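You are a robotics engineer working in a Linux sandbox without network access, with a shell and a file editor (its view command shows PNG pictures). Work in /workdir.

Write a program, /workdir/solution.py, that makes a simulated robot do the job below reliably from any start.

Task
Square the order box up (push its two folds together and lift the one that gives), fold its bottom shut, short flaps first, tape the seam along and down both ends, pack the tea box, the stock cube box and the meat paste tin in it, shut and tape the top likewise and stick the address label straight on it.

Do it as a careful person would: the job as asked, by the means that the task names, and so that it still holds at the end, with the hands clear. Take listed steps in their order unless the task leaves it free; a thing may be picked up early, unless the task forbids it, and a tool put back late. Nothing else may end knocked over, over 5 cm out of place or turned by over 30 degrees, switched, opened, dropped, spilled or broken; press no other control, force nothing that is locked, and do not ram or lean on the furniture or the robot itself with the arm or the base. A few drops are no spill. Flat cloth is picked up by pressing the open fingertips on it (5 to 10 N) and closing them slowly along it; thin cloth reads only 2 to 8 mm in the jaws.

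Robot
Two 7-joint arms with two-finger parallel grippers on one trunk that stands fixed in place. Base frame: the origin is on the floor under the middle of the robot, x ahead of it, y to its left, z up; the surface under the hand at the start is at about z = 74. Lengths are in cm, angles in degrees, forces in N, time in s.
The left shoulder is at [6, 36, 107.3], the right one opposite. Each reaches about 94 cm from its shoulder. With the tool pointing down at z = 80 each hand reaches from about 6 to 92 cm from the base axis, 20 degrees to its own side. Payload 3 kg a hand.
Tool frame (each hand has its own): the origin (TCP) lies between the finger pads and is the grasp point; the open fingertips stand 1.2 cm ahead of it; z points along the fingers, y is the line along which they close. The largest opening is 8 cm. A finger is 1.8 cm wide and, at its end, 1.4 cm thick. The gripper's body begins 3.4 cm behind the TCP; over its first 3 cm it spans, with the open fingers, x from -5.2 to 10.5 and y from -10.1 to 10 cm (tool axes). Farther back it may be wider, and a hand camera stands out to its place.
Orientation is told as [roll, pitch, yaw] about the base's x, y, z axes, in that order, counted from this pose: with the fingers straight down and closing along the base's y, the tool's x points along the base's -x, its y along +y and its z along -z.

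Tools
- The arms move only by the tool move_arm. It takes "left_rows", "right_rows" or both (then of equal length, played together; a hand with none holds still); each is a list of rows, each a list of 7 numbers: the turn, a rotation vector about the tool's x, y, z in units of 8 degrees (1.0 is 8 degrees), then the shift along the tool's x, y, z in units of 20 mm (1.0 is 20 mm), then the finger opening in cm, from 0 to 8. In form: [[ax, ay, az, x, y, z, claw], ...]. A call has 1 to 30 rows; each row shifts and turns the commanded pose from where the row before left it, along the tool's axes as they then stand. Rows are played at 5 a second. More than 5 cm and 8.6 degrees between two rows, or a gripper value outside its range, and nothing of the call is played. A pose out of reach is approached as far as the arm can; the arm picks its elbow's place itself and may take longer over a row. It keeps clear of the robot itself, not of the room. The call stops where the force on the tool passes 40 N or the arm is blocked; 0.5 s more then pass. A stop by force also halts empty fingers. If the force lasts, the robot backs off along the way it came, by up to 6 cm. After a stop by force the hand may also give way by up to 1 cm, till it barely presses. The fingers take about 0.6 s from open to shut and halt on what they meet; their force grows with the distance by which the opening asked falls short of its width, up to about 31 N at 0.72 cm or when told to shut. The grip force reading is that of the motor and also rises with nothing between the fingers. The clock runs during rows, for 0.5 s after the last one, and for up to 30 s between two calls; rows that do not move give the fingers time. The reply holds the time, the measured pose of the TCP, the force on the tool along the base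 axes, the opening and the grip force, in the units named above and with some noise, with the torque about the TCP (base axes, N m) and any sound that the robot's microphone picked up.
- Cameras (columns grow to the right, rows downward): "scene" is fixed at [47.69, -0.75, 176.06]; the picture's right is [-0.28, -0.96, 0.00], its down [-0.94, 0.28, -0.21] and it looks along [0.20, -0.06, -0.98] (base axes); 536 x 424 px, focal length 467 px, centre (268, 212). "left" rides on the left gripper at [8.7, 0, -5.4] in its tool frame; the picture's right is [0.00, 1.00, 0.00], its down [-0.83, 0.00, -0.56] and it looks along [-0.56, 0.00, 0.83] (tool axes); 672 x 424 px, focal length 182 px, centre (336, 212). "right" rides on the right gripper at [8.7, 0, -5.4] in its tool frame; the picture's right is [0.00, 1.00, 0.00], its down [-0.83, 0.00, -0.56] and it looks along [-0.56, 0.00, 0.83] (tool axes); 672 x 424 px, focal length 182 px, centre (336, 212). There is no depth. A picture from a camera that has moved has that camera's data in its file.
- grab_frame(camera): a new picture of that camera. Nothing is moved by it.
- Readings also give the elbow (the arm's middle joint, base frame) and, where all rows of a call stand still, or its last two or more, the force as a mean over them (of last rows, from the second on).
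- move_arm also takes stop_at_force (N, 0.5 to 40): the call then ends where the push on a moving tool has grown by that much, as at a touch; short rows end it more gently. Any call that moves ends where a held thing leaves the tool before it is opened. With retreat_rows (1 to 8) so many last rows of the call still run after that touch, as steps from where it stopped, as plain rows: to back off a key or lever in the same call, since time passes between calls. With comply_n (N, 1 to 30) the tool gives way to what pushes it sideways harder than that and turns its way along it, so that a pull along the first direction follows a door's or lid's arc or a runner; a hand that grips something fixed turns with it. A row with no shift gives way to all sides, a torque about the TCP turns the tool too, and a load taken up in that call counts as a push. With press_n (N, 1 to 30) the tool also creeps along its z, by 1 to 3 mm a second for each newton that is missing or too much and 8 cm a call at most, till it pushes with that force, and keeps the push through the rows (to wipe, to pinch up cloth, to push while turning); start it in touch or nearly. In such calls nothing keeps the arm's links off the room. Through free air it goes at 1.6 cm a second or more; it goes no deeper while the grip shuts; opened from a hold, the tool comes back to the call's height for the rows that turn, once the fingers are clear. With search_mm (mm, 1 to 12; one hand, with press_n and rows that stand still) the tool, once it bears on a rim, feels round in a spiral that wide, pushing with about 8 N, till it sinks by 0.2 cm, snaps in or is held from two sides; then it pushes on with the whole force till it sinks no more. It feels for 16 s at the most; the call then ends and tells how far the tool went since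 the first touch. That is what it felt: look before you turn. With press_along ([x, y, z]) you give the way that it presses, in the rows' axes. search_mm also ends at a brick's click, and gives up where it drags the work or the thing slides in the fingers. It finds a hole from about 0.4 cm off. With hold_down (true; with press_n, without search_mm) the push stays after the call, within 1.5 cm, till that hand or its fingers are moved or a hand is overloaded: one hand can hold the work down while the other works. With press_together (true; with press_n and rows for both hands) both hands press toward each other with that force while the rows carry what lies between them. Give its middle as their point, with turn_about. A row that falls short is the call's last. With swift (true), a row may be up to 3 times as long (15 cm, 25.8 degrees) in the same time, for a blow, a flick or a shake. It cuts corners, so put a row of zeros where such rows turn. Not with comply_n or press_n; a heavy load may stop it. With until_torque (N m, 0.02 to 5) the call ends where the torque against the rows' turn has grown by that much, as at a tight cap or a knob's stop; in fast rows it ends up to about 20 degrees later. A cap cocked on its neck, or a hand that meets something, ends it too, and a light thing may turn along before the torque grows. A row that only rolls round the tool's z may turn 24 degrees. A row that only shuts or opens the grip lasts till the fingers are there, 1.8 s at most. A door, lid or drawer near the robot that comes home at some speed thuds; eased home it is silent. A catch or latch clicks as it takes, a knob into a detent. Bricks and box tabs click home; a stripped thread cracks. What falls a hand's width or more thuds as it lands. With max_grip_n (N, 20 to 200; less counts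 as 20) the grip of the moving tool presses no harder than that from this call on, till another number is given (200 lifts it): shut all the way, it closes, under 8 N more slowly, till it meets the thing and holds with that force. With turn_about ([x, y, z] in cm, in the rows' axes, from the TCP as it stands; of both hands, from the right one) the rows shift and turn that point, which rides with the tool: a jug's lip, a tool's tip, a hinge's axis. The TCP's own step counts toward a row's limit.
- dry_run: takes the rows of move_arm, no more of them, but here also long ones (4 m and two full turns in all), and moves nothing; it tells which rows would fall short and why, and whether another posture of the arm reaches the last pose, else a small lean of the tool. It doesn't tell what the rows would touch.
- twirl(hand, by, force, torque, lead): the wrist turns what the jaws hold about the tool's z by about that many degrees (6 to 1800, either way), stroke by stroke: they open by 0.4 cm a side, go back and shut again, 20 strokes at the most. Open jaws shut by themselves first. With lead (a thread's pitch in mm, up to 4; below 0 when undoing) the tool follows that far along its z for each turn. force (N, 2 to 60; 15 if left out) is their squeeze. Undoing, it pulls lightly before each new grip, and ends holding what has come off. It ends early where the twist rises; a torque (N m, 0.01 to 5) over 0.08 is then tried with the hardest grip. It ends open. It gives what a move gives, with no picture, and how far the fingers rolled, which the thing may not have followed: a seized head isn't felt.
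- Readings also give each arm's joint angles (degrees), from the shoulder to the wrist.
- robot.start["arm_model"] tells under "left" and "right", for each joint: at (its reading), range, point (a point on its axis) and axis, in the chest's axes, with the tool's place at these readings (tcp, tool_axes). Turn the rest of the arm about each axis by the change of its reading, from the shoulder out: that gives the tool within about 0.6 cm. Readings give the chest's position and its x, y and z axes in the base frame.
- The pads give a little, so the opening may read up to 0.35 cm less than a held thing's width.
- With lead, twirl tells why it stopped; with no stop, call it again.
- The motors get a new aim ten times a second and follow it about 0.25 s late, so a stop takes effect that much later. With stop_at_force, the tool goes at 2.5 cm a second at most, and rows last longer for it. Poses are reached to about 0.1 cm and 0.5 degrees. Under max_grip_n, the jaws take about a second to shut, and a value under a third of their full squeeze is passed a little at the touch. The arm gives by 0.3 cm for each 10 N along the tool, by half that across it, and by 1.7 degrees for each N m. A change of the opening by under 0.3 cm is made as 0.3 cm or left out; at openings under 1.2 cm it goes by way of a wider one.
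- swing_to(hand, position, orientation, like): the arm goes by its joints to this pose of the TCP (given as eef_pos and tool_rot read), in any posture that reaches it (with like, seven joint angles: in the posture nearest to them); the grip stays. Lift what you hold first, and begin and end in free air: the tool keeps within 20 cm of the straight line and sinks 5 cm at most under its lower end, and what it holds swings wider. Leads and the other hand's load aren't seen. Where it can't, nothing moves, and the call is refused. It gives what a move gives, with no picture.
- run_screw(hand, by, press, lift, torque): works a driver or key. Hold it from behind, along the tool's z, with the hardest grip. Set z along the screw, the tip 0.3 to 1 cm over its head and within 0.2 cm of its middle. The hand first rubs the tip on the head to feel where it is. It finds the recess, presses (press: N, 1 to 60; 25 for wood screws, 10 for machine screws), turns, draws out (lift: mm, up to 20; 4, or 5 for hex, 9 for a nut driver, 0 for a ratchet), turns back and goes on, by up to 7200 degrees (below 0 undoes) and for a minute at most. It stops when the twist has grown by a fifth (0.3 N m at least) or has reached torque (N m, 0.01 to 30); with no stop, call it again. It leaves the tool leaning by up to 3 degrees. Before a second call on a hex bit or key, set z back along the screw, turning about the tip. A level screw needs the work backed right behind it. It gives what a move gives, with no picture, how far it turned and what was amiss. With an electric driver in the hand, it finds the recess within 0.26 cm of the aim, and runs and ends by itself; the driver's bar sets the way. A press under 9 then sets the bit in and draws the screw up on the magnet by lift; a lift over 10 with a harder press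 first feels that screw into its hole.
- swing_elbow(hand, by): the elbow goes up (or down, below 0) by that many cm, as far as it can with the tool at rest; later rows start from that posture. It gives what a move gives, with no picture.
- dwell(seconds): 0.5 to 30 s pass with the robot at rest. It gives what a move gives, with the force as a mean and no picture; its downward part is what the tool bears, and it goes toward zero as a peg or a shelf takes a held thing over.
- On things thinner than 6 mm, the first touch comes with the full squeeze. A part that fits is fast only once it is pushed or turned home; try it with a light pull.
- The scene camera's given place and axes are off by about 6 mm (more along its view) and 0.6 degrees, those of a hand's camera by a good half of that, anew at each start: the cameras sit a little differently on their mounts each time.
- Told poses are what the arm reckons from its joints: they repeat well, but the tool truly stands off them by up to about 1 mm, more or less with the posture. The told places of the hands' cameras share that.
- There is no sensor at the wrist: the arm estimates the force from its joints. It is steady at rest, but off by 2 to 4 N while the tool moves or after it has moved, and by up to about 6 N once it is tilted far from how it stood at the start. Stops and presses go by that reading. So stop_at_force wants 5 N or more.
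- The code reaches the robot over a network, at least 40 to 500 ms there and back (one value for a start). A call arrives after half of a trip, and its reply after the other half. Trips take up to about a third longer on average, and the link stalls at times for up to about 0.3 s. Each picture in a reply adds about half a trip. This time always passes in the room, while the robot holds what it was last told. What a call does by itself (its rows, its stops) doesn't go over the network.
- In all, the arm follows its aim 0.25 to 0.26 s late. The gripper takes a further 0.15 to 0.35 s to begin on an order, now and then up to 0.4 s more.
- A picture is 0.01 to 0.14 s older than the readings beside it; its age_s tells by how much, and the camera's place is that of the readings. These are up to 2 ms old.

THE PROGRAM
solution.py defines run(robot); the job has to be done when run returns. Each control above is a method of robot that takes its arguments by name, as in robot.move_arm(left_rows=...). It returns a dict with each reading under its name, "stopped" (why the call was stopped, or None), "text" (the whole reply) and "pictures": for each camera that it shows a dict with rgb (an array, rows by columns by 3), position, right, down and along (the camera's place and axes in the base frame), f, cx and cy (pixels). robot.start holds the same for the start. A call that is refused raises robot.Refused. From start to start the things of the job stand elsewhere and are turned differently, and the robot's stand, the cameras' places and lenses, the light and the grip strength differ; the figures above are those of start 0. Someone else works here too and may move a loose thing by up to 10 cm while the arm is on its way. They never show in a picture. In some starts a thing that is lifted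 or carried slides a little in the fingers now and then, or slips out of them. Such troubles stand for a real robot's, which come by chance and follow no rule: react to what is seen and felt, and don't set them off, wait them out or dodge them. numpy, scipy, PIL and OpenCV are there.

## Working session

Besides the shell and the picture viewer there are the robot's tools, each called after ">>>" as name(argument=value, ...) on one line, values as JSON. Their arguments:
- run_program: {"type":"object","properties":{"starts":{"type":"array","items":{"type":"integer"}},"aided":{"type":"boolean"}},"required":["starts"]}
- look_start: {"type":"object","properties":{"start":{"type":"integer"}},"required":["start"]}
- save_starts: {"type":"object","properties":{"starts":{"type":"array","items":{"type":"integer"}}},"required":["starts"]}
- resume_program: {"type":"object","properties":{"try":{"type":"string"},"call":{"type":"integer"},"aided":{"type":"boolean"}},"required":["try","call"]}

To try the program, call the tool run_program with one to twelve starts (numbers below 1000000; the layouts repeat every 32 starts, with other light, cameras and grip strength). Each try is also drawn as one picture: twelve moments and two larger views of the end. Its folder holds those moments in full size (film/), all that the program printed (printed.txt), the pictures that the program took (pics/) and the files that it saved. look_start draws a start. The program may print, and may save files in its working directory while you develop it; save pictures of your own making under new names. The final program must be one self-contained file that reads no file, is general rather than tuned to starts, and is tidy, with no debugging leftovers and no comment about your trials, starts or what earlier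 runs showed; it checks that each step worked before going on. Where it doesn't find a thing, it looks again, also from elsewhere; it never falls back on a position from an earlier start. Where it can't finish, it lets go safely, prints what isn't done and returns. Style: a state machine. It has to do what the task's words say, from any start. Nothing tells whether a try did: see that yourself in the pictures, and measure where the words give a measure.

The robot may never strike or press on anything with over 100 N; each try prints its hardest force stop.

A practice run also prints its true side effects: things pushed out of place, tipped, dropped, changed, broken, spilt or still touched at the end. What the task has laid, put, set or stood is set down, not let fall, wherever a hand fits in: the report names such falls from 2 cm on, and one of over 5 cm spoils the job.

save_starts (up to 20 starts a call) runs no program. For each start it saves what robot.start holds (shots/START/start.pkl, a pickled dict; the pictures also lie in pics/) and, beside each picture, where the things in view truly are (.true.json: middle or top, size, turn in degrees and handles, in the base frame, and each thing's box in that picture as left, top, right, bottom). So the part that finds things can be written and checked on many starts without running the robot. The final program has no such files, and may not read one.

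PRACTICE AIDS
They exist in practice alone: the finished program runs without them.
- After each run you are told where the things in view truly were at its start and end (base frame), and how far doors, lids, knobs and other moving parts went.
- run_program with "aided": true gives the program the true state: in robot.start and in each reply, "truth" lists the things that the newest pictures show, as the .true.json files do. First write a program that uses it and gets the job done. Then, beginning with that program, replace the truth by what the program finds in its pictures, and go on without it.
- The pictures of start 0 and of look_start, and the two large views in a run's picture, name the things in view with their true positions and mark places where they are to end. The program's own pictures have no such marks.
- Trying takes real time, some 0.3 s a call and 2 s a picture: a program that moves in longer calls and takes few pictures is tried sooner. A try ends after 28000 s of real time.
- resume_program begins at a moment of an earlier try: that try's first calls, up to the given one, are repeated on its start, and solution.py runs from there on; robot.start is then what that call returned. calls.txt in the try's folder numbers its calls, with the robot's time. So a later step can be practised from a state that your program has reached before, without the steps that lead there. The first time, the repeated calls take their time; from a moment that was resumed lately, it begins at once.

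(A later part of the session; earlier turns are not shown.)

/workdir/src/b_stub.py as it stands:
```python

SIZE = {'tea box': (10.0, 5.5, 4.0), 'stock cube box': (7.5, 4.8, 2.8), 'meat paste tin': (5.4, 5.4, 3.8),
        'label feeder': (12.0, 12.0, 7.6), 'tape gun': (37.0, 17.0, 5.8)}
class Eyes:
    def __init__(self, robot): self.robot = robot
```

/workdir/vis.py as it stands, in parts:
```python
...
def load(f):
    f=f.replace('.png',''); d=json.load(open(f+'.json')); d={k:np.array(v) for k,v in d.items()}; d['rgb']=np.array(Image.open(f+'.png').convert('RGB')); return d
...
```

```bash
cd /workdir; cat src/c_job.py
```

```text
# --------------------------------------------------------------- clearance

def gripper_outline(opening):
    """Points on the outside of a gripper, in its tool frame."""
    body = product((-2.2, 2.2), np.linspace(-10, 10, 9), (-3.4, -10))
    block = product((-5.2,), (-1.5, 1.5), (-4.6, -8))
    camera = product((6, 8, 10.5), (-1.5, 1.5), (-4.6, -7.5))
    wrist = [(5 * cosd(a), 5 * sind(a), z) for a in range(0, 360, 45) for z in (-14, -20)]
    fingers = product((-0.9, 0.9), np.outer((-1, 1), (opening / 2, opening / 2 + 1.4)).ravel(), (1.2,))
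    return np.array([*body, *block, *camera, *wrist, *fingers], float)


def clearance(points, spot, size):
    """How far the points keep from a block that stands on the table; below 0 inside it."""
    local = (np.atleast_2d(points) - spot.centre) @ np.column_stack([spot.along, spot.across, Z])
    excess = np.abs(local) - [size[0] / 2, size[1] / 2, size[2]]
    return np.min(np.linalg.norm(np.maximum(excess, 0), axis=1) + np.minimum(excess.max(axis=1), 0))


def pointing_down(swing, tilt=0.0):
    """Tool axes with the camera swung round from the robot's side and lowered by tilt."""
    return rot(Z, swing) @ TOOL_DOWN @ rot(Y, -tilt)


def spare_reach(hand, pose):
    """How much farther the arm could stretch with the tool pointing about downward."""
    return 78.0 - np.linalg.norm((pose[0] - 20 * pose[1][:, 2] - SHOULDER[hand])[:2])


# --------------------------------------------------------------------- job

@dataclass(frozen=True)
class Clamp:
    """Both hands' fingertips against opposite walls of the box. They slide if they lean much."""
    spot: Spot      # under the point between the hands
    half: float     # from that point to the walls
    height: float
    rolls: tuple    # of the left and the right hand, from the camera pointing up
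    gap: float = 0.0
    turn: float = 0.0

    TIP = np.array([0.9, 0.0, 1.2])
    LEAN = 12

    def but(self, **changes):
        return replace(self, **changes)

    def poses(self, *gaps):
        across, poses = self.spot.across, {}
        for (hand, side), roll, gap in zip(SIDE.items(), self.rolls, gaps or [self.gap] * 2):
            tool_axes = rot(across, roll + self.turn) @ axes(-side * across * cosd(self.LEAN) - Z * sind(self.LEAN), Z)
            poses[hand] = placing(self.TIP, self.spot.point(0, side * (self.half + gap), self.height), tool_axes)
        return poses


@dataclass(frozen=True)
class Stowage:
    """How one of the goods is held and where it goes on the floor of the box."""
    hand: str           # its camera points to the long wall on its own side
    place: tuple        # the middle of the thing, along and across the box
    overhang: float     # how far that lies from the TCP toward the camera
    grip_height: float  # the TCP above its underside
    tilt: float = 0.0   # of the hand alone, toward its camera
    lean: float = 0.0   # of hand and thing, away from the robot
    spare: float = 0.0  # left under it, so that the fingers keep off its neighbour


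# The hand all but fills the box, and the short flaps sweep its ends when they are
# creased. So the goods go in near the middle, the lowest first.
STOWAGE = {
    'stock cube box': Stowage('right', (-3.7, -0.5), 2.75, 2.1, lean=20.0),
    'meat paste tin': Stowage('right', (1.55, 5.2), -0.7, 3.3, tilt=16.0),
    'tea box': Stowage('left', (1.75, -3.1), -0.45, 3.7, spare=0.5),
}

STEPS = ['square the box up', 'fold the bottom shut', 'tape the bottom', 'pack the goods',
         'fold the top shut', 'tape the top', 'stick the label on']


class Job:
    """The state machine. Each state is a method that returns the next one."""

    TRIES = 4

    def __init__(self, robot):
        self.arms = Arms(robot)
        self.eyes = Eyes(robot)
        self.box = None
        self.bench = None
        self.things = {}
        self.gun_home = None
        self.upright = False
        self.packed = []
        self.done = []

    def run(self, state='survey'):
        setbacks = {}
        while state:
            try:
                state = self.step(state)
            except (Setback, self.arms.robot.Refused) as trouble:
                print(f'{state}: {trouble}')
                setbacks[state] = setbacks.get(state, 0) + 1
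                self.withdraw()
                if setbacks[state] == self.TRIES:
                    break
        missing = [step for step in STEPS if step not in self.done]
        print('Not done: ' + ', '.join(missing) if missing else 'The order is packed, taped and labelled.')

    def step(self, state):
        return getattr(self, state)()

    def withdraw(self):
        self.rise(28)

    # ---- shared moves

    @property
    def deck(self):
        """The height of the shut end of the box."""
        return 10.64 if self.upright else 18.87

    def lookout(self, hand, spot):
        return spot.centre + [-13.0, 22.0 * SIDE[hand], 39.0], pointing_down(0, tilt=20)

    def stand_back(self, spot=None):
        self.arms.travel([{hand: self.lookout(hand, spot or self.box) for hand in SIDE}], claw=8)

    def find_box(self, shape):
        self.stand_back()
        self.box = self.eyes.box(shape, self.box, self.upright)
        return self.box

    def rise(self, height, *hands):
        """Lift the hands straight up to at least that height over the table."""
        hands = hands or SIDE
        self.arms.sync(*hands)
        self.arms.shift({hand: max(0, TABLE + height - self.arms.aim[hand][0][2]) * Z for hand in hands})

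    def tighten(self, clamp, unloaded):
        """Close both hands on the box until they hold it."""
        while True:
            self.arms.move([clamp.poses()], step=0.4)
            missing = 11 - (self.arms.squeeze(clamp.spot.across) - unloaded)
            if missing < 1.5:
                return clamp
            clamp = clamp.but(gap=clamp.gap - min(missing / 35, 0.3))
            check(clamp.gap > -1.4, 'the hands found no box between them')

    def quarter_turn(self, clamp, unloaded, spot, height):
        """Lift the box, turn its near side up, set it down and let go. Returns the open clamp."""
        arms = self.arms
        turning = [clamp.but(spot=clamp.spot.toward(spot, turn / 90), height=22, turn=turn) for turn in range(15, 91, 15)]
        check(arms.move([held.poses() for held in [clamp.but(height=22)] + turning], step=1.5),
              'the box met something as it was turned')
        check(arms.squeeze(spot.across) - unloaded > 3, 'the box slipped from the hands')
        clamp = turning[-1].but(height=height + 0.1)
        arms.move([clamp.but(height=height + 3).poses()], step=1.5)
        arms.move([clamp.poses(), clamp.poses(), clamp.poses(2, 2)], step=0.4)
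        return clamp.but(gap=2)

    def let_go(self, clamp):
        self.arms.move([clamp.but(height=clamp.height + 6, gap=3).poses(), clamp.but(height=34, gap=8).poses()])

    # ---- states

    def survey(self):
        self.stand_back(Spot(66, -4, 0))
        self.box = self.eyes.box('flat', None, False)
        self.things = {name: self.eyes.thing(name, SIDE) for name in SIZE}
        self.gun_home = self.things['tape gun']
        return 'square'

    def choose_bench(self):
        """Where to work: within easy reach, about where the blank lay and clear of the other things."""
        def merit(spot):
            room = min(clearance(spot.centre, other, SIZE[name]) - (21 if name == 'label feeder' else 17.5)
                       for name, other in self.things.items())
            return min(room, 0) + 0.1 * min(room, 4) - 0.05 * abs(spot.y + 8) - 0.1 * abs(spot.x - 62)
        xs = np.maximum(np.arange(60, 66), self.box.x - 11)
        return max((Spot(x, self.box.y + dy, -12) for x, dy in product(xs, range(-12, 13))), key=merit)

    def square(self):
        """Push the folds together, lift the one that gives and bend it well past upright."""
        arms = self.arms

        def hands(shear, squeeze, lift=0.0, roll=None, lean=None, shift=0.0):
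            """Finger sides at both folds. Sheared far over, the tube rolls on its lower edge."""
            u, v = self.box.along, self.box.across
            if roll is None:
                roll = np.interp(shear, (40, 80), (0, 1)) * np.degrees(
                    np.arctan2(WIDTH * sind(shear), LENGTH + WIDTH * cosd(shear)))
                lift += np.interp(shear, (7, 22, 60, 80), (0, 3, 3, 0)) if cramped else 0
            if lean is None:
                lean = max(0, shear - roll - 42) - (np.interp(shear, (10, 25), (22, 0)) if cramped else 0)
            left = LENGTH * (v * cosd(roll) + Z * sind(roll))
            right = WIDTH * (-v * cosd(shear - roll) + Z * sind(shear - roll))
            edge = self.box.point(0, -shift - (left + right) @ v / 2, BOARD + lift)
            gap = np.interp(shear, (2, 90), (0, 0.25)) - squeeze
            steep = shear - roll - lean
            dodge = max(0, 4.3 * sind(steep) - 5.8 * cosd(steep)) / sind(shear - roll)
            return {'left': placing((-0.9, 0, 1.2), edge + left + (gap + dodge) * v, rot(u, -lean) @ axes(-Z, v)),
                    'right': placing((-0.9, 0, 1.0), edge + right - gap * v, axes(-Z, -v))}

        cramped = False
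        position, tool_axes = hands(2, -0.8)['left']
        outline = position + gripper_outline(4) @ tool_axes.T
        cramped = clearance(outline, self.things['label feeder'], SIZE['label feeder']) < 1.5
        arms.travel([hands(2, 0, 14)], claw=4)
        self.box = self.eyes.box('flat', self.box, False)
        self.bench = self.choose_bench()

        # Coming down inside the folds and moving out nudges aside what lies too near them.
        arms.travel([hands(2, 2, 5)])
        check(arms.move([hands(2, 2, 1), hands(2, -0.8, 1), hands(2, -0.8)], step=0.5, stop_at_force=12),
              'the fingers met something on their way to the folds')
        unloaded = arms.squeeze(self.box.across)
        arms.move([hands(2, 0.4), hands(7, 0.4), hands(7, 0.9)], step=0.2)
        check(arms.squeeze(self.box.across) - unloaded > 6, 'the fingers found no folds to push')
        shears = np.linspace(7, 131, 22)[1:]
        check(arms.move([hands(shear, np.interp(shear, (7, 25), (0.9, 0.4))) for shear in shears], step=1.2),
              'the blank jammed')
        arms.move([hands(120, 0.4), hands(110, 0.4), hands(103, 0.4, roll=30, shift=1),
                   hands(98, 0.4, roll=20, lean=36, shift=2), hands(92, 0.4, roll=10, lean=30, shift=3),
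                   hands(86, 0.4, roll=4, lean=20, shift=3), hands(80, 0.4, roll=0, lean=10, shift=3)], step=1.2)
        arms.move([hands(80, -2, roll=0, lean=10, shift=3), hands(80, -3, 3, roll=0, lean=0, shift=3)], step=0.5)
        arms.shift({'left': 14 * Z, 'right': 2 * Z - 3 * self.box.across})
        self.rise(26)
        self.box = Spot(*self.box.point(0, -5)[:2], self.box.yaw)
        return 'stand_on_end'

    def stand_on_end(self):
        """Clamp the tube between the hands and stand it up with its bottom flaps on top."""
        arms, tube = self.arms, self.find_box('lying')
        hold, toward_bottom = 12.0, 1.2
        # The two pairs of fingertips stand at an angle, so only a square tube fits between them.
        clamp = Clamp(tube.moved(-toward_bottom), HALF_LENGTH, hold, rolls=(-55, -25))
        arms.travel([clamp.but(height=29).poses(3, 6)], claw=4.5)
        check(arms.move([clamp.but(height=hold - 1.3).poses(2, 5)], step=2), 'a hand met something beside the tube')
        unloaded = arms.squeeze(tube.across)
        arms.move([clamp.but(height=hold - 1.3).poses(0.3, 2), clamp.but(height=hold - 0.4).poses(0, 0.8),
                   clamp.poses(-0.2, -0.2)], step=0.4)
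        clamp = self.tighten(clamp.but(height=hold + 0.3, gap=-0.4), unloaded)
        clamp = self.tighten(clamp.but(height=hold + 1.5), unloaded)
        spot = Spot(self.bench.x + hold - HALF_WIDTH, self.bench.y, 0)
        self.let_go(self.quarter_turn(clamp, unloaded, spot, TUBE / 2 + toward_bottom))
        self.box = replace(self.bench, yaw=-90)
        self.done.append('square the box up')
        return 'fold_short_flaps'

    def fold_short_flaps(self):
        """Bend both short flaps far into the box, so that they spring back only to level."""
        arms, box = self.arms, self.find_box('open')
        hinge = self.deck - 0.62
        crosswise = abs(box.yaw) > 45

        def hands(angle, radius, gap=0.0, up=0.0):
            poses = {}
            for hand, side in SIDE.items():
                out = -side * box.along
                aside = -box.across if crosswise else side * box.across
                tool_axes = rot(np.cross(Z, out), np.interp(angle, (0, 50), (-15, 0))) @ axes(
                    -Z, aside * cosd(28) + out * sind(28))
                inner = -np.sign(tool_axes[:, 1] @ out)
                tip = (np.interp(angle, (70, 100), (0, 0.9)), inner * np.interp(angle, (70, 100), (5.4, 4.0)), 1.2)
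                flap, face = Z * cosd(angle) - out * sind(angle), out * cosd(angle) + Z * sind(angle)
                point = box.point(up=hinge + up) + LENGTH / 2 * out + 2 * aside + radius * flap + (BOARD + gap) * face
                poses[hand] = placing(tip, point, tool_axes)
            return poses

        def fold(angles):
            return [hands(angle, np.interp(angle, (0, 90, 128, 135), (7, 5, 4, 3.8))) for angle in angles]

        arms.travel([hands(0, 7, 1.8, 5)], claw=8)
        check(arms.move([hands(0, 7, 1.8)], step=0.5, stop_at_force=10), 'a finger came down on a flap')
        check(arms.move(fold(range(0, 121, 10)), step=1), 'the short flaps jammed')
        check(arms.move(fold(range(125, 171, 5)), step=0.4, stop_at_force=14), 'the short flaps met something')
        arms.move(fold([170]) * 10)
        arms.move([hands(angle, 4.2) for angle in range(150, 69, -10)], step=1)
        self.rise(self.deck + 14)
        return 'turn_lengthwise' if crosswise else 'fold_long_flaps'

    def turn_lengthwise(self):
        """Take the box by a long flap and slide it round until its seam points away from the robot."""
        arms, box = self.arms, self.find_box('open' if self.upright else 'short flaps shut')

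        def pinch(k, up=0.0):
            spot = box.toward(self.bench, k)
            return (spot.point(0, -(WIDTH + BOARD) / 2, self.deck + FLAP - 2.3 + up),
                    pointing_down(spot.yaw + (0 if self.upright else 180)))

        arms.travel([{'right': pinch(0, 8)}], claw=5)
        check(arms.go('right', pinch(0), step=2), 'the hand came down on the box')
        check(0.15 < arms.grip('right', 0) < 0.8, 'the jaws missed the flap')
        check(arms.go('right', *map(pinch, np.linspace(0, 1, 13)[1:]), step=1.5), 'the box met something')
        arms.grip('right', 4)
        arms.go('right', pinch(1, 8))
        arms.travel([{'right': pinch(0.3, 12)}])
        self.box = self.bench
        return 'fold_short_flaps' if self.upright else 'fold_long_flaps'

    def fold_long_flaps(self):
        arms, box = self.arms, self.find_box('short flaps shut')
< truncated lines 306-351 >
....box

        def pose(across, up):
            return placing((-0.9, 0, 1.2), box.point(2, across, self.deck + up),
                           axes(-box.across * sind(55) - Z * cosd(55), Z))

        position, tool_axes = arms.aim['left']
        aside = position + 8 * Z + 24 * box.across
        arms.go('left', (position + 5 * Z, tool_axes), (aside, axes(-Z, -box.along)), step=3)
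        arms.travel([{'left': p} for p in ((aside, axes(-Z, -box.across)), pose(15, 4), pose(7.6, 1.2))], claw=6)
        unloaded = arms.force('left')
        arms.go('left', pose(7.6, -0.2), step=0.4)
        arms.bear_down('left', 20, unloaded)

    def gun_grip(self, gun, up=0.0):
        return gun.point(up=2.9 + up), axes(-Z, -gun.along)

    def take_gun(self):
        arms = self.arms
        arms.travel([{'right': shifted(self.gun_grip(self.things['tape gun'], 22), -6 * X)}], claw=8)
        gun = self.things['tape gun'] = self.eyes.thing('tape gun', ['right'])
        arms.travel([{'right': self.gun_grip(gun, 6)}], claw=5)
        check(arms.go('right', self.gun_grip(gun), step=0.5, stop_at_force=10), 'the hand came down on the tape gun')
        check(abs(arms.grip('right', 0, max_grip_n=200) - HANDLE_WIDTH) < 0.25, 'the jaws missed the tape gun')
        arms.go('right', self.gun_grip(gun, 18), step=2.5)

    def gun_waiting(self):
        return self.box.point(4, -28, 29), axes(self.box.across, Z)

    def run_tape(self):
        """Roll the tape up the far end, along the seam and down the near end, and cut it."""
        arms, box = self.arms, self.box
        roller = ROLLER.copy()
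        tail = -6.1

        def gun(along, up, tilt=0.0, across=0.0):
            return placing(roller, box.point(along, across, self.deck + up),
                           rot(box.across, -tilt) @ axes(box.across, Z))

        def roll(*points, **options):
            arrived = arms.go('right', *[gun(*point) for point in points], pivot=roller, **options)
            check(abs(arms.width('right') - HANDLE_WIDTH) < 0.4, 'the tape gun twisted in the jaws')
            return arrived

        def roller_at():
            offset = arms.point('right', roller) - box.point(up=self.deck)
            return offset @ box.along, offset[2]

        arms.travel([{'right': pose} for pose in (self.gun_waiting(), gun(15.5, -2, 0, -15), gun(15.5, tail))],
                    step=2.5, turn=6)
        arms.sync('right')
        wall = HALF_LENGTH + ROLLER_RADIUS
        roll((wall - 0.95, tail), (wall - 0.95, -0.6), step=0.5)
        check('rip' in arms.heard, 'the tape did not take on the far end')
        roll((wall - 0.95, 0.85), (wall - 1.1, 1.35), (12, 1.6, 10), step=0.4, turn=4)
        roll((12, 0.3, 10), step=0.1, stop_at_force=6)
        roller[0] -= roller_at()[1] - ROLLER_RADIUS
        level = ROLLER_RADIUS - 0.22
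        roll((12, level + 0.05, 10), (10, level, 18), (6, level, 20), step=0.5)
        self.hold_edge()
        roll((-10, level, 20), step=0.7)
        check('rip' in arms.heard, 'the tape did not take along the seam')
        roll((-11, level, 40), (-11.5, level - 0.25, 60), (-12.2, level - 0.35, 78), step=0.4, turn=5)
        roll((-13.5, 0.5, 78), (-14, -0.3, 78), (-14, -0.9, 78), step=0.3)
        roll(*[(-14, -0.9, 78)] * 5, press_n=6, press_along=(gun(0, 0, 78)[1].T @ box.along).tolist())
        arms.sync('right')
        wall = roller_at()[0] + 0.45
        check(wall < -11, 'the roller found no near end')
        roll((wall, tail, 78), step=0.5)
        check('rip' in arms.heard, 'the tape did not take on the near end')
        for tilt in (46, 41, 37, 33):
            roll((wall, tail, tilt), step=0.5, turn=3)
            if 'snap' in arms.heard:
                break
        check('snap' in arms.heard, 'the tape was not cut')
        roll((wall - 5, tail, tilt), step=1)
        arms.go('right', gun(wall - 5, 0, tilt), gun(wall - 5, 0, 10, -24), step=2.5, turn=6)

    def return_gun(self):
        arms = self.arms
        arms.travel([{'right': self.gun_waiting()}, {'right': self.gun_grip(self.gun_home, 18)},
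                     {'right': self.gun_grip(self.gun_home, 3)}], step=2.5, turn=6)
        arms.go('right', self.gun_grip(self.gun_home, -0.2), step=0.3, stop_at_force=7)
        arms.grip('right', 5)
        self.rise(24, 'right')
        self.things['tape gun'] = self.gun_home

    def turn_upright(self):
        """Clamp the box by its long walls and turn it over, resting it on its end half way."""
        arms, box = self.arms, self.find_box('shut')
        first_hold, last_hold, off_centre = 13.2, 9.0, 3.0
        clamp = Clamp(box.moved(-off_centre), HALF_WIDTH, first_hold, rolls=(-35, -35), gap=2)
        arms.travel([clamp.but(height=28, gap=5).poses()], claw=4.5)
        check(arms.move([clamp.poses()], step=2), 'a hand met something beside the box')
        unloaded = arms.squeeze(box.across)
        clamp = self.tighten(clamp.but(gap=-0.4), unloaded)
        clamp = self.quarter_turn(clamp, unloaded, self.bench, HALF_LENGTH + off_centre)

        clamp = clamp.but(spot=self.bench.moved(self.deck - first_hold - last_hold), height=HALF_LENGTH + off_centre,
                          rolls=(-90, -90))
        arms.travel([clamp.but(turn=turn).poses() for turn in (75, 0)], turn=8)
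        unloaded = arms.squeeze(box.across)
        clamp = self.tighten(clamp.but(turn=0, gap=-0.4), unloaded)
        # In line with the right arm, the open box leaves room for its wrist between the flaps.
        packing = replace(self.bench, yaw=bearing(self.bench.centre - SHOULDER['right']) - 10)
        self.let_go(self.quarter_turn(clamp, unloaded, packing.moved(off_centre), last_hold))
        self.box, self.upright = packing, True
        return 'pack'

    def pack(self):
        name = next(name for name in STOWAGE if name not in self.packed)
        self.find_box('open')
        self.things[name] = self.eyes.thing(name, SIDE)
        hand = STOWAGE[name].hand
        if not self.grips(hand, name, self.things[name]):
            self.drag(hand, name)
            return 'pack'
        swing = self.pick(hand, name)
        self.stow(hand, name, swing)
        self.packed.append(name)
        del self.things[name]
        if len(self.packed) < len(STOWAGE):
            return 'pack'
        self.done.append('pack the goods')
        return 'turn_lengthwise'

    def room(self, points, name):
        """How far the points keep from the box and from all things but the one named."""
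        blocks = [(spot, SIZE[other]) for other, spot in self.things.items() if other != name]
        blocks.append((self.box, (2 * HALF_LENGTH, 2 * HALF_WIDTH, self.deck + FLAP)))
        return min(clearance(points, *block) for block in blocks)

    def grips(self, hand, name, spot, margin=0.4):
        """The ways to take one of the goods from that spot, the best first, as (swing, pose)."""
        stowage = STOWAGE[name]
        easy = bearing(spot.centre - SHOULDER[hand]) - 30 * SIDE[hand]
        outline = gripper_outline(min(8, SIZE[name][1] + 2.4))
        ways = []
        for turn in range(0, 360, 20 if stowage.tilt else 180):
            swing = easy + wrap(spot.yaw + turn - easy)
            tool_axes = pointing_down(swing, stowage.tilt)
            position = spot.point(up=stowage.grip_height) + stowage.overhang * heading(swing)
            room = min(self.room(position + outline @ tool_axes.T, name), spare_reach(hand, (position, tool_axes)))
            if room > margin and abs(swing - easy) < 125:
                ways.append((abs(swing - easy) / 100 - min(room, 2), swing, (position, tool_axes)))
        return [way[1:] for way in sorted(ways, key=lambda way: way[0])]

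    def drag(self, hand, name):
        """Slide one of the goods, with the fingertips on its top, to where the hand can take it."""
        arms, spot, size = self.arms, self.things[name], SIZE[name]
        corners = np.array([spot.point(a * size[0] / 2, b * size[1] / 2, 1) for a, b in product((-1, 0, 1), repeat=2)])
        tight = min(self.room(corners, name), 1) - 0.1

        def helps(shift):
            goal = Spot(spot.x + shift[0], spot.y + shift[1], spot.yaw)
            return (goal.x >= min(spot.x, self.box.x - 7) and self.grips(hand, name, goal, margin=1.5)
                    and all(self.room(corners + k * shift, name) > tight for k in (0.2, 0.4, 0.6, 0.8, 1)))

        shifts = sorted((np.array([dx, dy, 0.0]) for dx, dy in product(range(-16, 17, 2), repeat=2)), key=np.linalg.norm)
        shift = next(filter(helps, shifts), None)
        check(shift is not None, f'there is no room to take the {name}')
        ahead = bearing(spot.centre - SHOULDER[hand])
        top = spot.point(up=size[2]) + unit(shift) * 1.2 + spot.along * (unit(shift) @ spot.along) * (size[0] - size[1]) / 2
        poses = [placing((0.9, 0, 1.2), top, rot(heading(ahead + 90), -10) @ pointing_down(ahead - SIDE[hand] * turn))
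                 for turn in range(-30, 91, 15)]
        outline = gripper_outline(1)
        pose = max(poses, key=lambda pose: min(3, *(self.room(pose[0] + k * shift + outline @ pose[1].T, name)
                                                    for k in (0, 0.5, 1))))
        arms.travel([{hand: shifted(pose, 22 * Z - 8 * heading(ahead))}, {hand: shifted(pose, 2 * Z)}], claw=1)
        arms.go(hand, shifted(pose, -0.4 * Z), step=0.3, stop_at_force=6)
        arms.sync(hand)
        arms.shift({hand: shift}, step=0.6, press_n=7, press_along=(pose[1].T @ -Z).tolist())
        self.rise(24, hand)

    def pick(self, hand, name):
        arms, width = self.arms, SIZE[name][1]
        swing, pose = self.grips(hand, name, self.things[name])[0]
        arms.travel([{hand: (pose[0] + 26 * Z - 6 * X, pointing_down(swing / 2))}, {hand: shifted(pose, 11 * Z)}])
        self.things[name] = self.eyes.thing(name, [hand])
        ways = self.grips(hand, name, self.things[name], margin=0)
        check(ways, f'there is no room to take the {name}')
        swing, pose = min(ways, key=lambda way: np.linalg.norm(turn_between(pose[1], way[1][1])))
        arms.travel([{hand: shifted(pose, 4 * Z)}], claw=min(8, width + 2.4))
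        check(arms.go(hand, pose, step=0.5, stop_at_force=8), f'the hand came down on the {name}')
        check(abs(arms.grip(hand, 0, max_grip_n=20) - width + 0.1) < 0.4, f'the jaws missed the {name}')
        arms.go(hand, shifted(pose, 8 * Z), step=2)
        check(abs(arms.width(hand) - width + 0.1) < 0.4, f'the {name} slipped from the jaws')
        return swing

    def stow(self, hand, name, swing):
        arms, box, stowage = self.arms, self.box, STOWAGE[name]
        width = SIZE[name][1]
        final_swing = box.yaw - 90 * SIDE[hand]
        lean = rot(box.across, stowage.lean)
        tool_axes = lean @ pointing_down(final_swing, stowage.tilt)
        # It comes down on the lower edge of its far side.
        edge = lean @ (stowage.overhang * SIDE[hand] * box.across + width / 2 * box.along - stowage.grip_height * Z)
        position = box.point(stowage.place[0] + width / 2, stowage.place[1], 2 * BOARD + stowage.spare) - edge
        entry = box.point(0.65 * (position - box.centre) @ box.along, (position - box.centre) @ box.across, 25)
        start = arms.aim[hand][0]
        arms.travel([{hand: (start + (TABLE + 25 - start[2]) * Z - 3 * X, pointing_down(swing, stowage.tilt))},
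                     {hand: ((start + entry) / 2 * (1, 1, 0) + (TABLE + 26) * Z,
                             pointing_down((swing + final_swing) / 2, stowage.tilt))},
                     {hand: (entry, tool_axes)}], step=3)
        self.eyes.thing(name, [hand])
        check(arms.go(hand, (entry - 14 * Z, tool_axes), (position + 4 * Z, tool_axes), step=0.5, stop_at_force=8),
              f'the {name} met the box on its way in')
        for _ in range(3):
            arms.go(hand, (position, tool_axes), step=0.3, stop_at_force=6)
            short = arms.pose(hand)[0][2] - position[2]
            if short < 1.5:
                break
            position = position + 0.4 * unit(box.along + np.sign(stowage.place[1]) * box.across)
            arms.go(hand, shifted(arms.aim[hand], 0.6 * Z), (position + (short + 0.6) * Z, tool_axes), step=0.5)
        arms.grip(hand, width + 0.9 + stowage.lean / 12)
        arms.go(hand, (position + 4 * Z, tool_axes), (entry - 14 * Z, tool_axes), (entry, tool_axes), step=1.5)
        self.eyes.thing(name, [hand])

    def label(self):
        """Pinch the end that stands out of the feeder and lay the label down, far end first."""
        arms = self.arms
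        self.find_box('shut')

        def pose(spot, along, up, pitch, ahead):
            """The point that far ahead of the TCP goes to the place given."""
            return placing((0, 0, ahead), spot.point(along, 0, up),
                           axes(spot.along * cosd(pitch) - Z * sind(pitch), spot.across))

        label = self.eyes.thing('label', SIDE)
        arms.travel([{'left': pose(label, -3.8, 13, 50, 9)}], claw=5)
        label = self.eyes.thing('label', ['left'])
        check(arms.go('left', pose(label, -3.8, 7.8, 50, 5), pose(label, -3.8, 7.8, 50, 1.2), step=0.5, stop_at_force=8),
              'the hand met something at the feeder')
        arms.go('left', pose(label, -1.9, 7.65, 50, 3.3), step=0.4, claw=2.5)
        arms.grip('left', 0)
        arms.go('left', pose(label, -1.9, 11, 50, 3.3), pose(label, -6, self.deck + 11, 50, 3.3), step=1.5)

        flap = self.box.moved(0, 4.3)
        arms.travel([{'left': pose(flap, 6.6, self.deck + 4, 45, 10.9)}], step=3)
        self.box = self.eyes.box('shut', self.box, True)
        flap = self.box.moved(0, 4.3)
        arms.go('left', pose(flap, 6.6, self.deck + 2, 45, 10.9), pose(flap, 6.6, self.deck + 0.8, 45, 10.9),
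                pose(flap, 2.2, self.deck + 1.6, 50, 7.1), pose(flap, -1.6, self.deck + 0.15, 60, 3.3), step=0.4)
        arms.grip('left', 2.5)
        arms.go('left', pose(flap, -1.6, self.deck + 0.15, 60, 7.5), step=0.4)
        arms.go('left', pose(flap, -1.6, self.deck + 8, 60, 7.5))
        return 'smooth_label'

    def smooth_label(self):
        """Rub the label on from its middle outward, by spreading the fingertips on it."""
        arms = self.arms
        self.find_box('shut')
        label = self.eyes.thing('label', SIDE)
        for across in (0.9, -0.9, 2.7, -2.7):
            touch = placing((0, 0, 1.2), label.point(0, across, self.deck), pointing_down(label.yaw - 90))
            arms.travel([{'left': shifted(touch, 1.5 * Z)}], claw=0.3)
            unloaded = arms.force('left')
            arms.go('left', shifted(touch, -0.3 * Z), step=0.4)
            arms.bear_down('left', 12, unloaded)
            arms.grip('left', 8)
            arms.go('left', shifted(touch, 1.5 * Z))
        self.find_box('shut')
        self.eyes.thing('label', SIDE)
        self.done.append('stick the label on')
        return None


def run(robot):
    Job(robot).run()
```

```bash
cd /workdir; cat src/d_dev.py; cat mk.py; cat vis.py; cat zoom.py; ls; ls runs | tail -20
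```

```text
# ================= development harness =================
import pickle, json, base64, traceback
LOG=open('log.txt','w')
def log(*a): print(*a,file=LOG,flush=True)
def r1(v,n=1): return str(np.round(np.asarray(v,float),n).tolist()).replace(', ',',')
class Spy:
    def __init__(s,r,n=0):
        s.r=r; s.start=r.start; s.Refused=r.Refused; s.n=n; s.truth={}; s.npic=0; s.shots=[]; s.note(r.start); s.clock=r.start.get('clock',0); s.tag=''
    def note(s,o):
        for x in o.get('truth') or []: s.truth[x['name']]=x
    def __getattr__(s,k):
        f=getattr(s.r,k)
        def g(**kw):
            s.n+=1; o=f(**kw); s.note(o); s.clock=o.get('clock',s.clock)
            if k=='move_arm':
                t=f"{s.n} t{s.clock:.0f}"
                for h in SIDE:
                    if h+'_rows' in kw: t+=f" {h[0]}{r1(np.array(o[h+'_eef_pos'])-[0,0,74])} F{np.round(o[h+'_wrist_force']).astype(int).tolist()} w{o[h+'_width']:.2f}{r1(o[h+'_tool_rot']) if JOINTS else ''}".replace(', ',',')+(f" q{np.round(o[h+'_joint angles']).astype(int).tolist()}".replace(', ',',') if JOINTS or o['stopped'] and 'changed by' not in o['stopped'] else '')
                ex=[l for l in o['text'].split('\n') if not l.startswith(('left','right','chest','clock','stop'))]
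                st=o['stopped'] or ''
                log(t,'TOUCH' if 'changed by as much' in st else st[:200],' | '.join(ex)[:200])
            elif k=='grab_frame':
                p=o['pictures'][kw['camera']]; s.npic+=1
                s.shots.append(dict(n=s.n,cam=kw['camera'],tag=s.tag,truth=o.get('truth'),**{a:np.array(p[a]) for a in ('position','right','down','along','f','cx','cy')}))
                pickle.dump(s.shots,open('shots.pkl','wb'))
            elif k=='dry_run': log(s.n,'dry',o['text'][:150])
            return o
        return g
    def state(s):
        o=''
        for n,t in sorted(s.truth.items()):
            if 'now' in t and abs(t['now'])>1.5 and n not in('order box back wall','order box right wall'): o+=''.join(w[0] for w in n.split()[2:])+f"{t['now']:.0f} "
        t=s.truth.get('order box')
        return o+str(t and (t['centre'],t['yaw'],t['tilt']))
def true_box(T,shape,near):
    t=T['order box']; c=np.array(t['centre'])
    if shape=='flat':
        a=t['yaw']+90; return Spot(*(c-8.5*heading(a+90))[:2],a)
    if shape=='lying':
        a=t['yaw']+90; return Spot(*(c-8.85*cosd(T['order box left wall']['now'])*heading(a+90))[:2],a)
    l,r,k=[np.array(T[f'order box {n} wall']['centre']) for n in ('left','right','back')]
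    a=near.yaw+wrap(bearing(l-r)-near.yaw,180)
    return Spot(*((l+r)/2)[:2],a)
def true_thing(T,name):
    if name=='tape gun':
        t=T['red tape gun']; return Spot(*(np.array(t['handles'][0])+6.1*heading(t['yaw']))[:2],t['yaw'])
    if name=='label':
        t=T['address label']; return Spot(*t['centre'][:2],t['yaw']+90)
    t=T[name]; return Spot(*t['centre'][:2],t['yaw'])
class TrueEyes(Eyes):
    def box(s,shape,near,upright):
        s.robot.tag=f'box:{shape}:{int(upright)}'
        for h in SIDE: s.robot.grab_frame(camera=h)
        b=true_box(s.robot.truth,shape,near); log('   BOX',shape,r1([b.x,b.y,b.yaw]),s.robot.state()); return b
    def thing(s,name,hands):
        s.robot.tag='thing:'+name
        if len(hands)==1: s.robot.grab_frame(camera=list(hands)[0])
        s.robot.truth.setdefault('red tape gun',dict(centre=[0,0,0],handles=[[61.8,-56.9,76.9]],yaw=16,tilt=0))
        t=s.robot.truth[{'tape gun':'red tape gun','label':'address label'}.get(name,name)]; log('   THING',name,t['centre'],t['yaw'],t['tilt'])
        return true_thing(s.robot.truth,name)
class DevJob(Job):
    def step(s,state):
        spy=s.arms.robot
        d={k:v for k,v in s.__dict__.items() if k not in('arms','eyes')}
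        e={k:v for k,v in s.eyes.__dict__.items() if k!='robot' and k!='arms'}
        blob=plain(dict(state=state,job=d,eyes=e,claw=s.arms.claw,aim=s.arms.aim,reading={k:v for k,v in s.arms.reading.items() if k not in('pictures','truth','arm_model')},truth=spy.truth,n=spy.n))
        pickle.dump(blob,open(f'state_{spy.n}.pkl','wb'))
        log(f'== {state} call {spy.n} t{spy.clock:.0f}')
        if state in STOP and s.started: raise SystemExit
        s.started=True
        try: return super().step(state)
        except Setback as e:
            log('SETBACK',e)
            if HALT: print('SETBACK',state,e); raise SystemExit
            raise
def plain(x):
    if isinstance(x,Spot): return ('Spot',x.x,x.y,x.yaw)
    if isinstance(x,dict): return {k:plain(v) for k,v in x.items()}
    return x
def unplain(x):
    if isinstance(x,tuple) and len(x)==4 and isinstance(x[0],str) and x[0]=='Spot': return Spot(*x[1:])
    if isinstance(x,dict): return {k:unplain(v) for k,v in x.items()}
    return x
def run(robot):
    B=unplain(pickle.loads(base64.b64decode(RESUME))) if RESUME else None
    spy=Spy(robot,B['n'] if B else 0)
    if B: spy.start=B['reading']; spy.truth={**B['truth'],**spy.truth}
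    job=DevJob(spy)
    if TRUE: job.eyes.__class__=TrueEyes
    if B:
        job.__dict__.update(B['job']); job.eyes.__dict__.update(B['eyes']); job.arms.claw=B['claw']; job.arms.aim=B['aim']
    job.started=False
    try:
        if 'experiment' in globals(): experiment(job,spy)
        else: job.run(*([B['state']] if B else []))
    except SystemExit: pass
    except Exception: print(traceback.format_exc()[-900:])
    log('END',spy.state())
import sys,argparse,base64,glob,os
p=argparse.ArgumentParser(); p.add_argument('-r',nargs=2); p.add_argument('--stop',default=''); p.add_argument('--final',action='store_true'); p.add_argument('--see',action='store_true'); p.add_argument('--go',action='store_true'); p.add_argument('-j',action='store_true'); p.add_argument('-e')
a=p.parse_args(); S='/workdir/src/'
vis='b_vision.py' if os.path.exists(S+'b_vision.py') else 'b_stub.py'
s=''.join(open(S+f).read() for f in ('a_base.py',vis,'c_job.py'))
if not a.final:
    R=''
    if a.r:
        d=glob.glob(f'/workdir/runs/{int(a.r[0]):03d}_*')[0]; R=base64.b64encode(open(f'{d}/state_{a.r[1]}.pkl','rb').read()).decode(); print(d,a.r[1])
    s+=f"\nRESUME={R!r}; STOP={a.stop.split(',')!r}; TRUE={not a.see}; HALT={not a.go}; JOINTS={a.j}\n"+open(S+'d_dev.py').read()
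    if a.e: s+=open(a.e).read()
open('/workdir/solution.py','w').write(s); compile(s,'solution.py','exec')
import json,numpy as np,cv2
from PIL import Image
def load(f):
    f=f.replace('.png',''); d=json.load(open(f+'.json')); d={k:np.array(v) for k,v in d.items()}; d['rgb']=np.array(Image.open(f+'.png').convert('RGB')); return d
def proj(c,P):
    q=np.asarray(P,float)-c['position']; z=q@c['along']
    return np.stack([c['cx']+c['f']*(q@c['right'])/z,c['cy']+c['f']*(q@c['down'])/z],-1)
def ortho(c,o,a,b,ra,rb,s):
    A,B=np.meshgrid(np.arange(ra[0],ra[1],1/s),np.arange(rb[0],rb[1],1/s))
    P=np.array(o)+A[...,None]*np.array(a)+B[...,None]*np.array(b)
    uv=(proj(c,P)-.5).astype(np.float32)
    im=cv2.remap(c['rgb'],uv[...,0],uv[...,1],cv2.INTER_CUBIC)
    return im
def grid(im,ra,rb,s,step=2):
    im=im.copy(); ov=im.copy()
    for x in np.arange(np.ceil(ra[0]/step)*step,ra[1],step):
        k=int((x-ra[0])*s); cv2.line(ov,(k,0),(k,im.shape[0]),(0,255,255),1)
    for x in np.arange(np.ceil(rb[0]/step)*step,rb[1],step):
        k=int((x-rb[0])*s); cv2.line(ov,(0,k),(im.shape[1],k),(0,255,255),1)
    im=cv2.addWeighted(ov,.35,im,.65,0)
    for x in np.arange(np.ceil(ra[0]/step)*step,ra[1],step): cv2.putText(im,f'{x:g}',(int((x-ra[0])*s)+2,12),0,.4,(0,0,255))
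    for x in np.arange(np.ceil(rb[0]/step)*step,rb[1],step): cv2.putText(im,f'{x:g}',(2,int((x-rb[0])*s)-2),0,.4,(0,0,255))
    return im
import sys
from PIL import Image
# zoom.py out scale file[:l,t,r,b] ...
out=sys.argv[1]; sc=float(sys.argv[2]); ims=[]
for a in sys.argv[3:]:
    f,_,c=a.partition(':'); im=Image.open(f).convert('RGB')
    if c: im=im.crop(tuple(int(x) for x in c.split(',')))
    ims.append(im.resize((int(im.width*sc),int(im.height*sc)),Image.LANCZOS))
w=max(i.width for i in ims); h=max(i.height for i in ims)
nc=max(1,min(len(ims),1700//w)); nr=-(-len(ims)//nc)
W=Image.new('RGB',(w*nc,h*nr))
for k,i in enumerate(ims): W.paste(i,((k%nc)*w,(k//nc)*h))
W.save(out)
e.py
e_square.py
k1.py
k2.py
k3.py
k4.py
k5.py
k6.py
kin.py
lay.py
lib0.py
lib1.py
mk.py
pics
pl.sh
runs
shots
solution.py
src
st1.py
start0
tab.py
tab2.py
v
vis.py
zoom.py
043_start2
044_start2
045_start2
046_start2
047_start2
048_start2
049_start2
050_start2
051_start2
052_start2
053_start2
054_start2
055_start2
056_start2
057_start2
058_start2
059_start2
060_start0
060_start15
060_start29
```

```bash
cd /workdir; sed -n 300,356p src/c_job.py
```

```text
        arms.travel([{'right': pinch(0.3, 12)}])
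        self.box = self.bench
        return 'fold_short_flaps' if self.upright else 'fold_long_flaps'

    def fold_long_flaps(self):
        arms, box = self.arms, self.find_box('short flaps shut')

        def hands(angle, gap=0.0, up=0.0):
            poses = {}
            for hand, side in SIDE.items():
                out = side * box.across
                flap, face = Z * cosd(angle) - out * sind(angle), out * cosd(angle) + Z * sind(angle)
                point = (box.point(0, side * WIDTH / 2, self.deck - 0.27 + up)
                         + max(3.75, 6 - angle / 40) * flap + (BOARD + gap) * face)
                poses[hand] = placing((np.interp(angle, (55, 75), (-0.9, 0.9)), 0, 1.2), point,
                                      rot(np.cross(Z, out), 25) @ axes(-Z, out))
            return poses

        arms.travel([hands(0, 3, 8)], claw=5)
        arms.move([hands(0, 1.5)], step=2)
        check(arms.move([hands(angle) for angle in range(0, 61, 10)], step=1, stop_at_force=15),
              'the long flaps jammed on the short ones')
        arms.move([hands(angle) for angle in (70, 80, 90, 98)], step=1)
        arms.move([hands(angle) for angle in range(80, 19, -10)], step=1)
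        arms.move([hands(20, 3, 10)])
        self.done.append('fold the top shut' if self.upright else 'fold the bottom shut')
        return 'tape'

    def tape(self):
        self.find_box('long flaps ajar')
        self.hold_flaps()
        self.take_gun()
        self.run_tape()
        self.return_gun()
        self.rise(self.deck + 12, 'left')
        self.done.append('tape the top' if self.upright else 'tape the bottom')
        return 'label' if self.upright else 'turn_upright'

    def hold_flaps(self):
        """The left hand holds both long flaps down near the robot's end."""
        def pose(up):
            return placing((0.9, 0, 1.2), self.box.point(-8, 0, self.deck + up),
                           rot(self.box.across, -25) @ axes(-Z, -self.box.along))

        self.arms.travel([{'left': pose(10)}], claw=8)
        unloaded = self.arms.force('left')
        check(self.arms.go('left', pose(-0.2), step=1), 'the long flaps would not go down')
        self.arms.bear_down('left', 22, unloaded)

    def hold_edge(self):
        """The left hand moves out of the gun's way and holds the box by its left edge."""
        arms, box = self.arms, self.box

        def pose(across, up):
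            return placing((-0.9, 0, 1.2), box.point(2, across, self.deck + up),
                           axes(-box.across * sind(55) - Z * cosd(55), Z))
```

```bash
cd /workdir; cat e.py; ls runs/060_start0 runs/060_start0/pics; cat runs/060_start0/log.txt; cat kin.py | head -80
```

```text
def experiment(job,spy):
    a=job.arms
    for x,y,z,sw,ti in ((53,22,39,0,20),(47,24,28,0,45),(58,30,30,-45,25),(66,32,30,-85,15),(66,26,28,-30,-5),(62,24,32,25,10),(53,22,39,0,20)):
        a.travel([{h:(np.array([x,y*s-4,74+z],float),pointing_down(sw*s,ti)) for h,s in SIDE.items()}],claw=8)
        for h in SIDE: spy.grab_frame(camera=h)
runs/060_start0:
calls.txt
film
film.png
log.txt
pics
printed.txt
shots.pkl
solution.py

runs/060_start0/pics:
000_left.json
000_left.png
000_right.json
000_right.png
000_scene.json
000_scene.png
002_left.json
002_left.png
003_right.json
003_right.png
005_left.json
005_left.png
006_right.json
006_right.png
009_left.json
009_left.png
010_right.json
010_right.png
012_left.json
012_left.png
013_right.json
013_right.png
015_left.json
015_left.png
016_right.json
016_right.png
019_left.json
019_left.png
020_right.json
020_right.png
022_left.json
022_left.png
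023_right.json
023_right.png
1 t1 l[52.9,18.0,39.0] F[1,1,0] w8.01[0.1,-20.1,0.2] q[11,-20,11,136,-6,44,26] r[53.0,-26.0,39.0] F[0,0,1] w8.01[0.1,-19.8,-0.2] q[5,-24,8,140,-2,44,14]  
4 t3 l[47.0,20.0,28.0] F[1,0,-1] w8.01[0.0,-45.0,-0.1] q[-23,-31,43,167,-29,-8,54] r[47.1,-28.1,28.0] F[2,-1,1] w8.01[-0.1,-45.3,0.4] q[-15,-28,27,174,-11,-14,25]  
7 t6 l[58.1,25.9,30.0] F[0,-1,0] w8.01[-0.1,-24.8,-45.2] q[69,-16,-60,140,2,28,-39] r[57.9,-34.0,30.0] F[0,1,1] w8.01[0.0,-24.9,45.0] q[66,-23,-67,140,-6,32,-42]  
10 t8 l[66.0,28.0,30.1] F[0,0,0] w8.01[-0.1,-15.1,-85.2] q[122,-25,-111,111,-10,56,-72] r[66.0,-36.0,30.0] F[-1,0,2] w8.01[0.4,-15.0,84.9] q[111,-30,-107,110,-16,60,-76]  
13 t10 l[66.1,22.0,28.0] F[0,-1,-1] w8.01[0.2,4.7,-29.3] q[146,-27,-125,102,-25,69,0] r[66.1,-30.1,27.9] F[2,-1,1] w8.01[-0.2,5.0,29.7] q[138,-23,-126,105,-22,67,-9]  
16 t13 l[62.0,20.0,31.9] F[0,1,-1] w8.01[-0.1,-9.8,24.8] q[139,-6,-121,118,-15,52,51] r[62.0,-28.0,32.0] F[1,-1,0] w8.01[0.2,-10.1,-25.1] q[131,1,-122,123,-6,49,38]  
19 t15 l[53.0,18.1,39.1] F[1,-1,0] w8.01[0.0,-20.0,-0.2] q[147,31,-129,135,24,48,3] r[53.0,-26.0,39.0] F[2,-1,1] w8.01[0.0,-19.9,0.2] q[142,35,-134,139,29,49,-9]  
END lw2 ([66.7, -2.1, 74.2], -97.0, 0)
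import pickle,numpy as np
from scipy.spatial.transform import Rotation as Rot
from scipy.optimize import least_squares
exec(open('/workdir/lib1.py').read())
S=pickle.load(open('/workdir/shots/2/start.pkl','rb'))
class Arm:
    def __init__(s,h):
        m=S['arm_model'][h]; s.at=np.array(m['at']); s.lo,s.hi=np.array(m['range']).T; s.pt=np.array(m['point'])+[0,0,107.3]; s.ax=np.array(m['axis']); s.ax/=np.linalg.norm(s.ax,axis=1)[:,None]
        s.tcp=np.array(m['tcp'])+[0,0,107.3]; s.R=R0.copy(); s.h=h
    def fk(s,q,jac=False):
        R=np.eye(3); t=np.zeros(3); P=[]; A=[]
        for i in range(7):
            P.append(R@s.pt[i]+t); A.append(R@s.ax[i])
            Q=Rot.from_rotvec(s.ax[i]*np.radians(q[i]-s.at[i])).as_matrix()
            t=t+R@(s.pt[i]-Q@s.pt[i]); R=R@Q
        p=R@s.tcp+t; P=np.array(P); A=np.array(A)
        if jac: return p,R@s.R,np.vstack([np.cross(A,p-P).T,20*A.T]),P
        return p,R@s.R
    def ik(s,pose,q,n=60,null=.15):
        q=np.array(q,float); mid=(s.lo+s.hi)/2; half=(s.hi-s.lo)/2
        for i in range(n):
            p,R,J,P=s.fk(q,True); e=np.r_[pose[0]-p,20*Rot.from_matrix(pose[1]@R.T).as_rotvec()]
            Ji=J.T@np.linalg.inv(J@J.T+.5*np.eye(6)); x=(q-mid)/half
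            d=Ji@e+(np.eye(7)-Ji@J)@(-null*x**5)*(i<n-8)
            d*=min(1,.25/np.abs(d).max()); q=np.clip(q+np.degrees(d),s.lo,s.hi)
        return q,np.linalg.norm(e)
    def margin(s,q): return np.minimum(q-s.lo,s.hi-q).min()
ARM={h:Arm(h) for h in HANDS}
def track(h,poses,q):
    out=[]
    for P in poses:
        q,e=ARM[h].ik(P,q,30); out.append((q.round().astype(int).tolist(),round(e,1)))
    return out
if __name__=='__main__':
    print(ARM['right'].fk([-20, 59, 13, 24, 11, 123, 5])[0])
    for Mx,My,yaw in ((67,-6,0),(67,-6,-15),(62,-6,0),(67,-14,-10),(72,-10,-20)):
        M=np.array([Mx,My,74.]); e=head(yaw); l=np.cross(Z,e); print(Mx,My,yaw)
        G=lambda x,z,t: at(M+x*e+z*Z,rot(l,-t)@frame(l,x=Z),[-19.2,-3.3,0])
        path=[G(15,22,0),G(13.6,12.5,0),G(12,20,0),G(0,20,0),G(-12,20,0),G(-13.6,18,30),G(-13.6,15,60),G(-13.6,12,70),G(-13.6,12,35)]
        for r in track('right',path,[-12,44,9,94,83,89,42])[1::2]: print('   ',r)
```

```bash
cd /workdir; R=runs/060_start0/pics; python zoom.py v/a.png 0.8 $R/002_left.png $R/003_right.png $R/005_left.png $R/006_right.png $R/009_left.png $R/010_right.png $R/012_left.png $R/013_right.png $R/015_left.png $R/016_right.png $R/019_left.png $R/020_right.png; cat $R/002_left.json; python -c "
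import pickle
S=pickle.load(open('runs/060_start0/shots.pkl','rb'))
for t in S[0]['truth']: print(t)
"
```

```text
{"position": [42.98, 18.02, 114.99], "right": [-0.0014, 1.0, 0.0014], "down": [0.5834, -0.0003, 0.8122], "along": [0.8122, 0.0019, -0.5834], "f": 182.1, "cx": 336.0, "cy": 212.0, "age_s": 0.051}{'name': 'tea box', 'centre': [49.4, 14.7, 76.0], 'size': [10.0, 5.5, 4.0], 'yaw': -91.0, 'tilt': 0, 'foot_top_z': [74.0, 78.0]}
{'name': 'order box inside', 'top': [62.3, -1.6, 82.8], 'size': [22.8, 15.8], 'yaw': -97.0}
{'name': 'stock cube box', 'centre': [72.5, -39.1, 75.4], 'size': [7.5, 4.8, 2.8], 'yaw': 44.0, 'tilt': 0, 'foot_top_z': [74.0, 76.8]}
{'name': 'meat paste tin', 'centre': [61.5, -39.3, 75.9], 'size': [5.4, 5.4, 3.8], 'yaw': 168.0, 'tilt': 0, 'foot_top_z': [74.0, 77.8]}
{'name': 'address label', 'centre': [55.6, 28.2, 81.5], 'size': [7.6, 11.4, 0.0], 'yaw': -74.0, 'tilt': 0, 'foot_top_z': [81.4, 81.6]}
{'name': 'label feeder', 'centre': [58.1, 28.9, 77.7], 'size': [12.0, 11.8, 7.5], 'yaw': -74.0, 'tilt': 0, 'foot_top_z': [74.0, 81.5]}
{'name': 'order box back bottom flap', 'centre': [55.2, -17.8, 75.2], 'handles': [[51.2, -21.2, 75.2]], 'moves': 'turns', 'axis': [-0.13, -0.99, 0.0], 'pivot': [59.5, -18.3, 75.2], 'now': 0.0, 'shut_open': [90.0, 0.0]}
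{'name': 'order box back wall', 'centre': [64.5, -19.0, 75.2], 'moves': 'turns', 'axis': [-0.99, 0.13, 0.0], 'pivot': [62.9, -30.9, 75.0], 'now': 178.0, 'shut_open': [90.0, 0.0]}
{'name': 'order box left bottom flap', 'centre': [58.2, 2.5, 74.9], 'handles': [[54.4, 0.2, 75.0]], 'moves': 'turns', 'axis': [-0.13, -0.99, 0.03], 'pivot': [62.5, 1.9, 74.9], 'now': 0.0, 'shut_open': [90.0, 0.0]}
{'name': 'order box front bottom flap', 'centre': [57.4, -0.9, 74.2], 'handles': [[54.4, 3.4, 74.2]], 'moves': 'turns', 'axis': [0.13, 0.99, 0.0], 'pivot': [61.7, -1.5, 74.2], 'now': 0.0, 'shut_open': [90.0, 0.0]}
{'name': 'order box back top flap', 'centre': [73.8, -20.2, 75.2], 'handles': [[77.2, -20.6, 75.2]], 'moves': 'turns', 'axis': [0.13, 0.99, 0.0], 'pivot': [69.5, -19.6, 75.2], 'now': 0.0, 'shut_open': [90.0, 0.0]}
{'name': 'order box left wall', 'centre': [67.1, 1.3, 74.9], 'moves': 'turns', 'axis': [-0.99, 0.13, 0.0], 'pivot': [66.0, -7.1, 75.0], 'now': 2.0, 'shut_open': [90.0, 0.0]}
```

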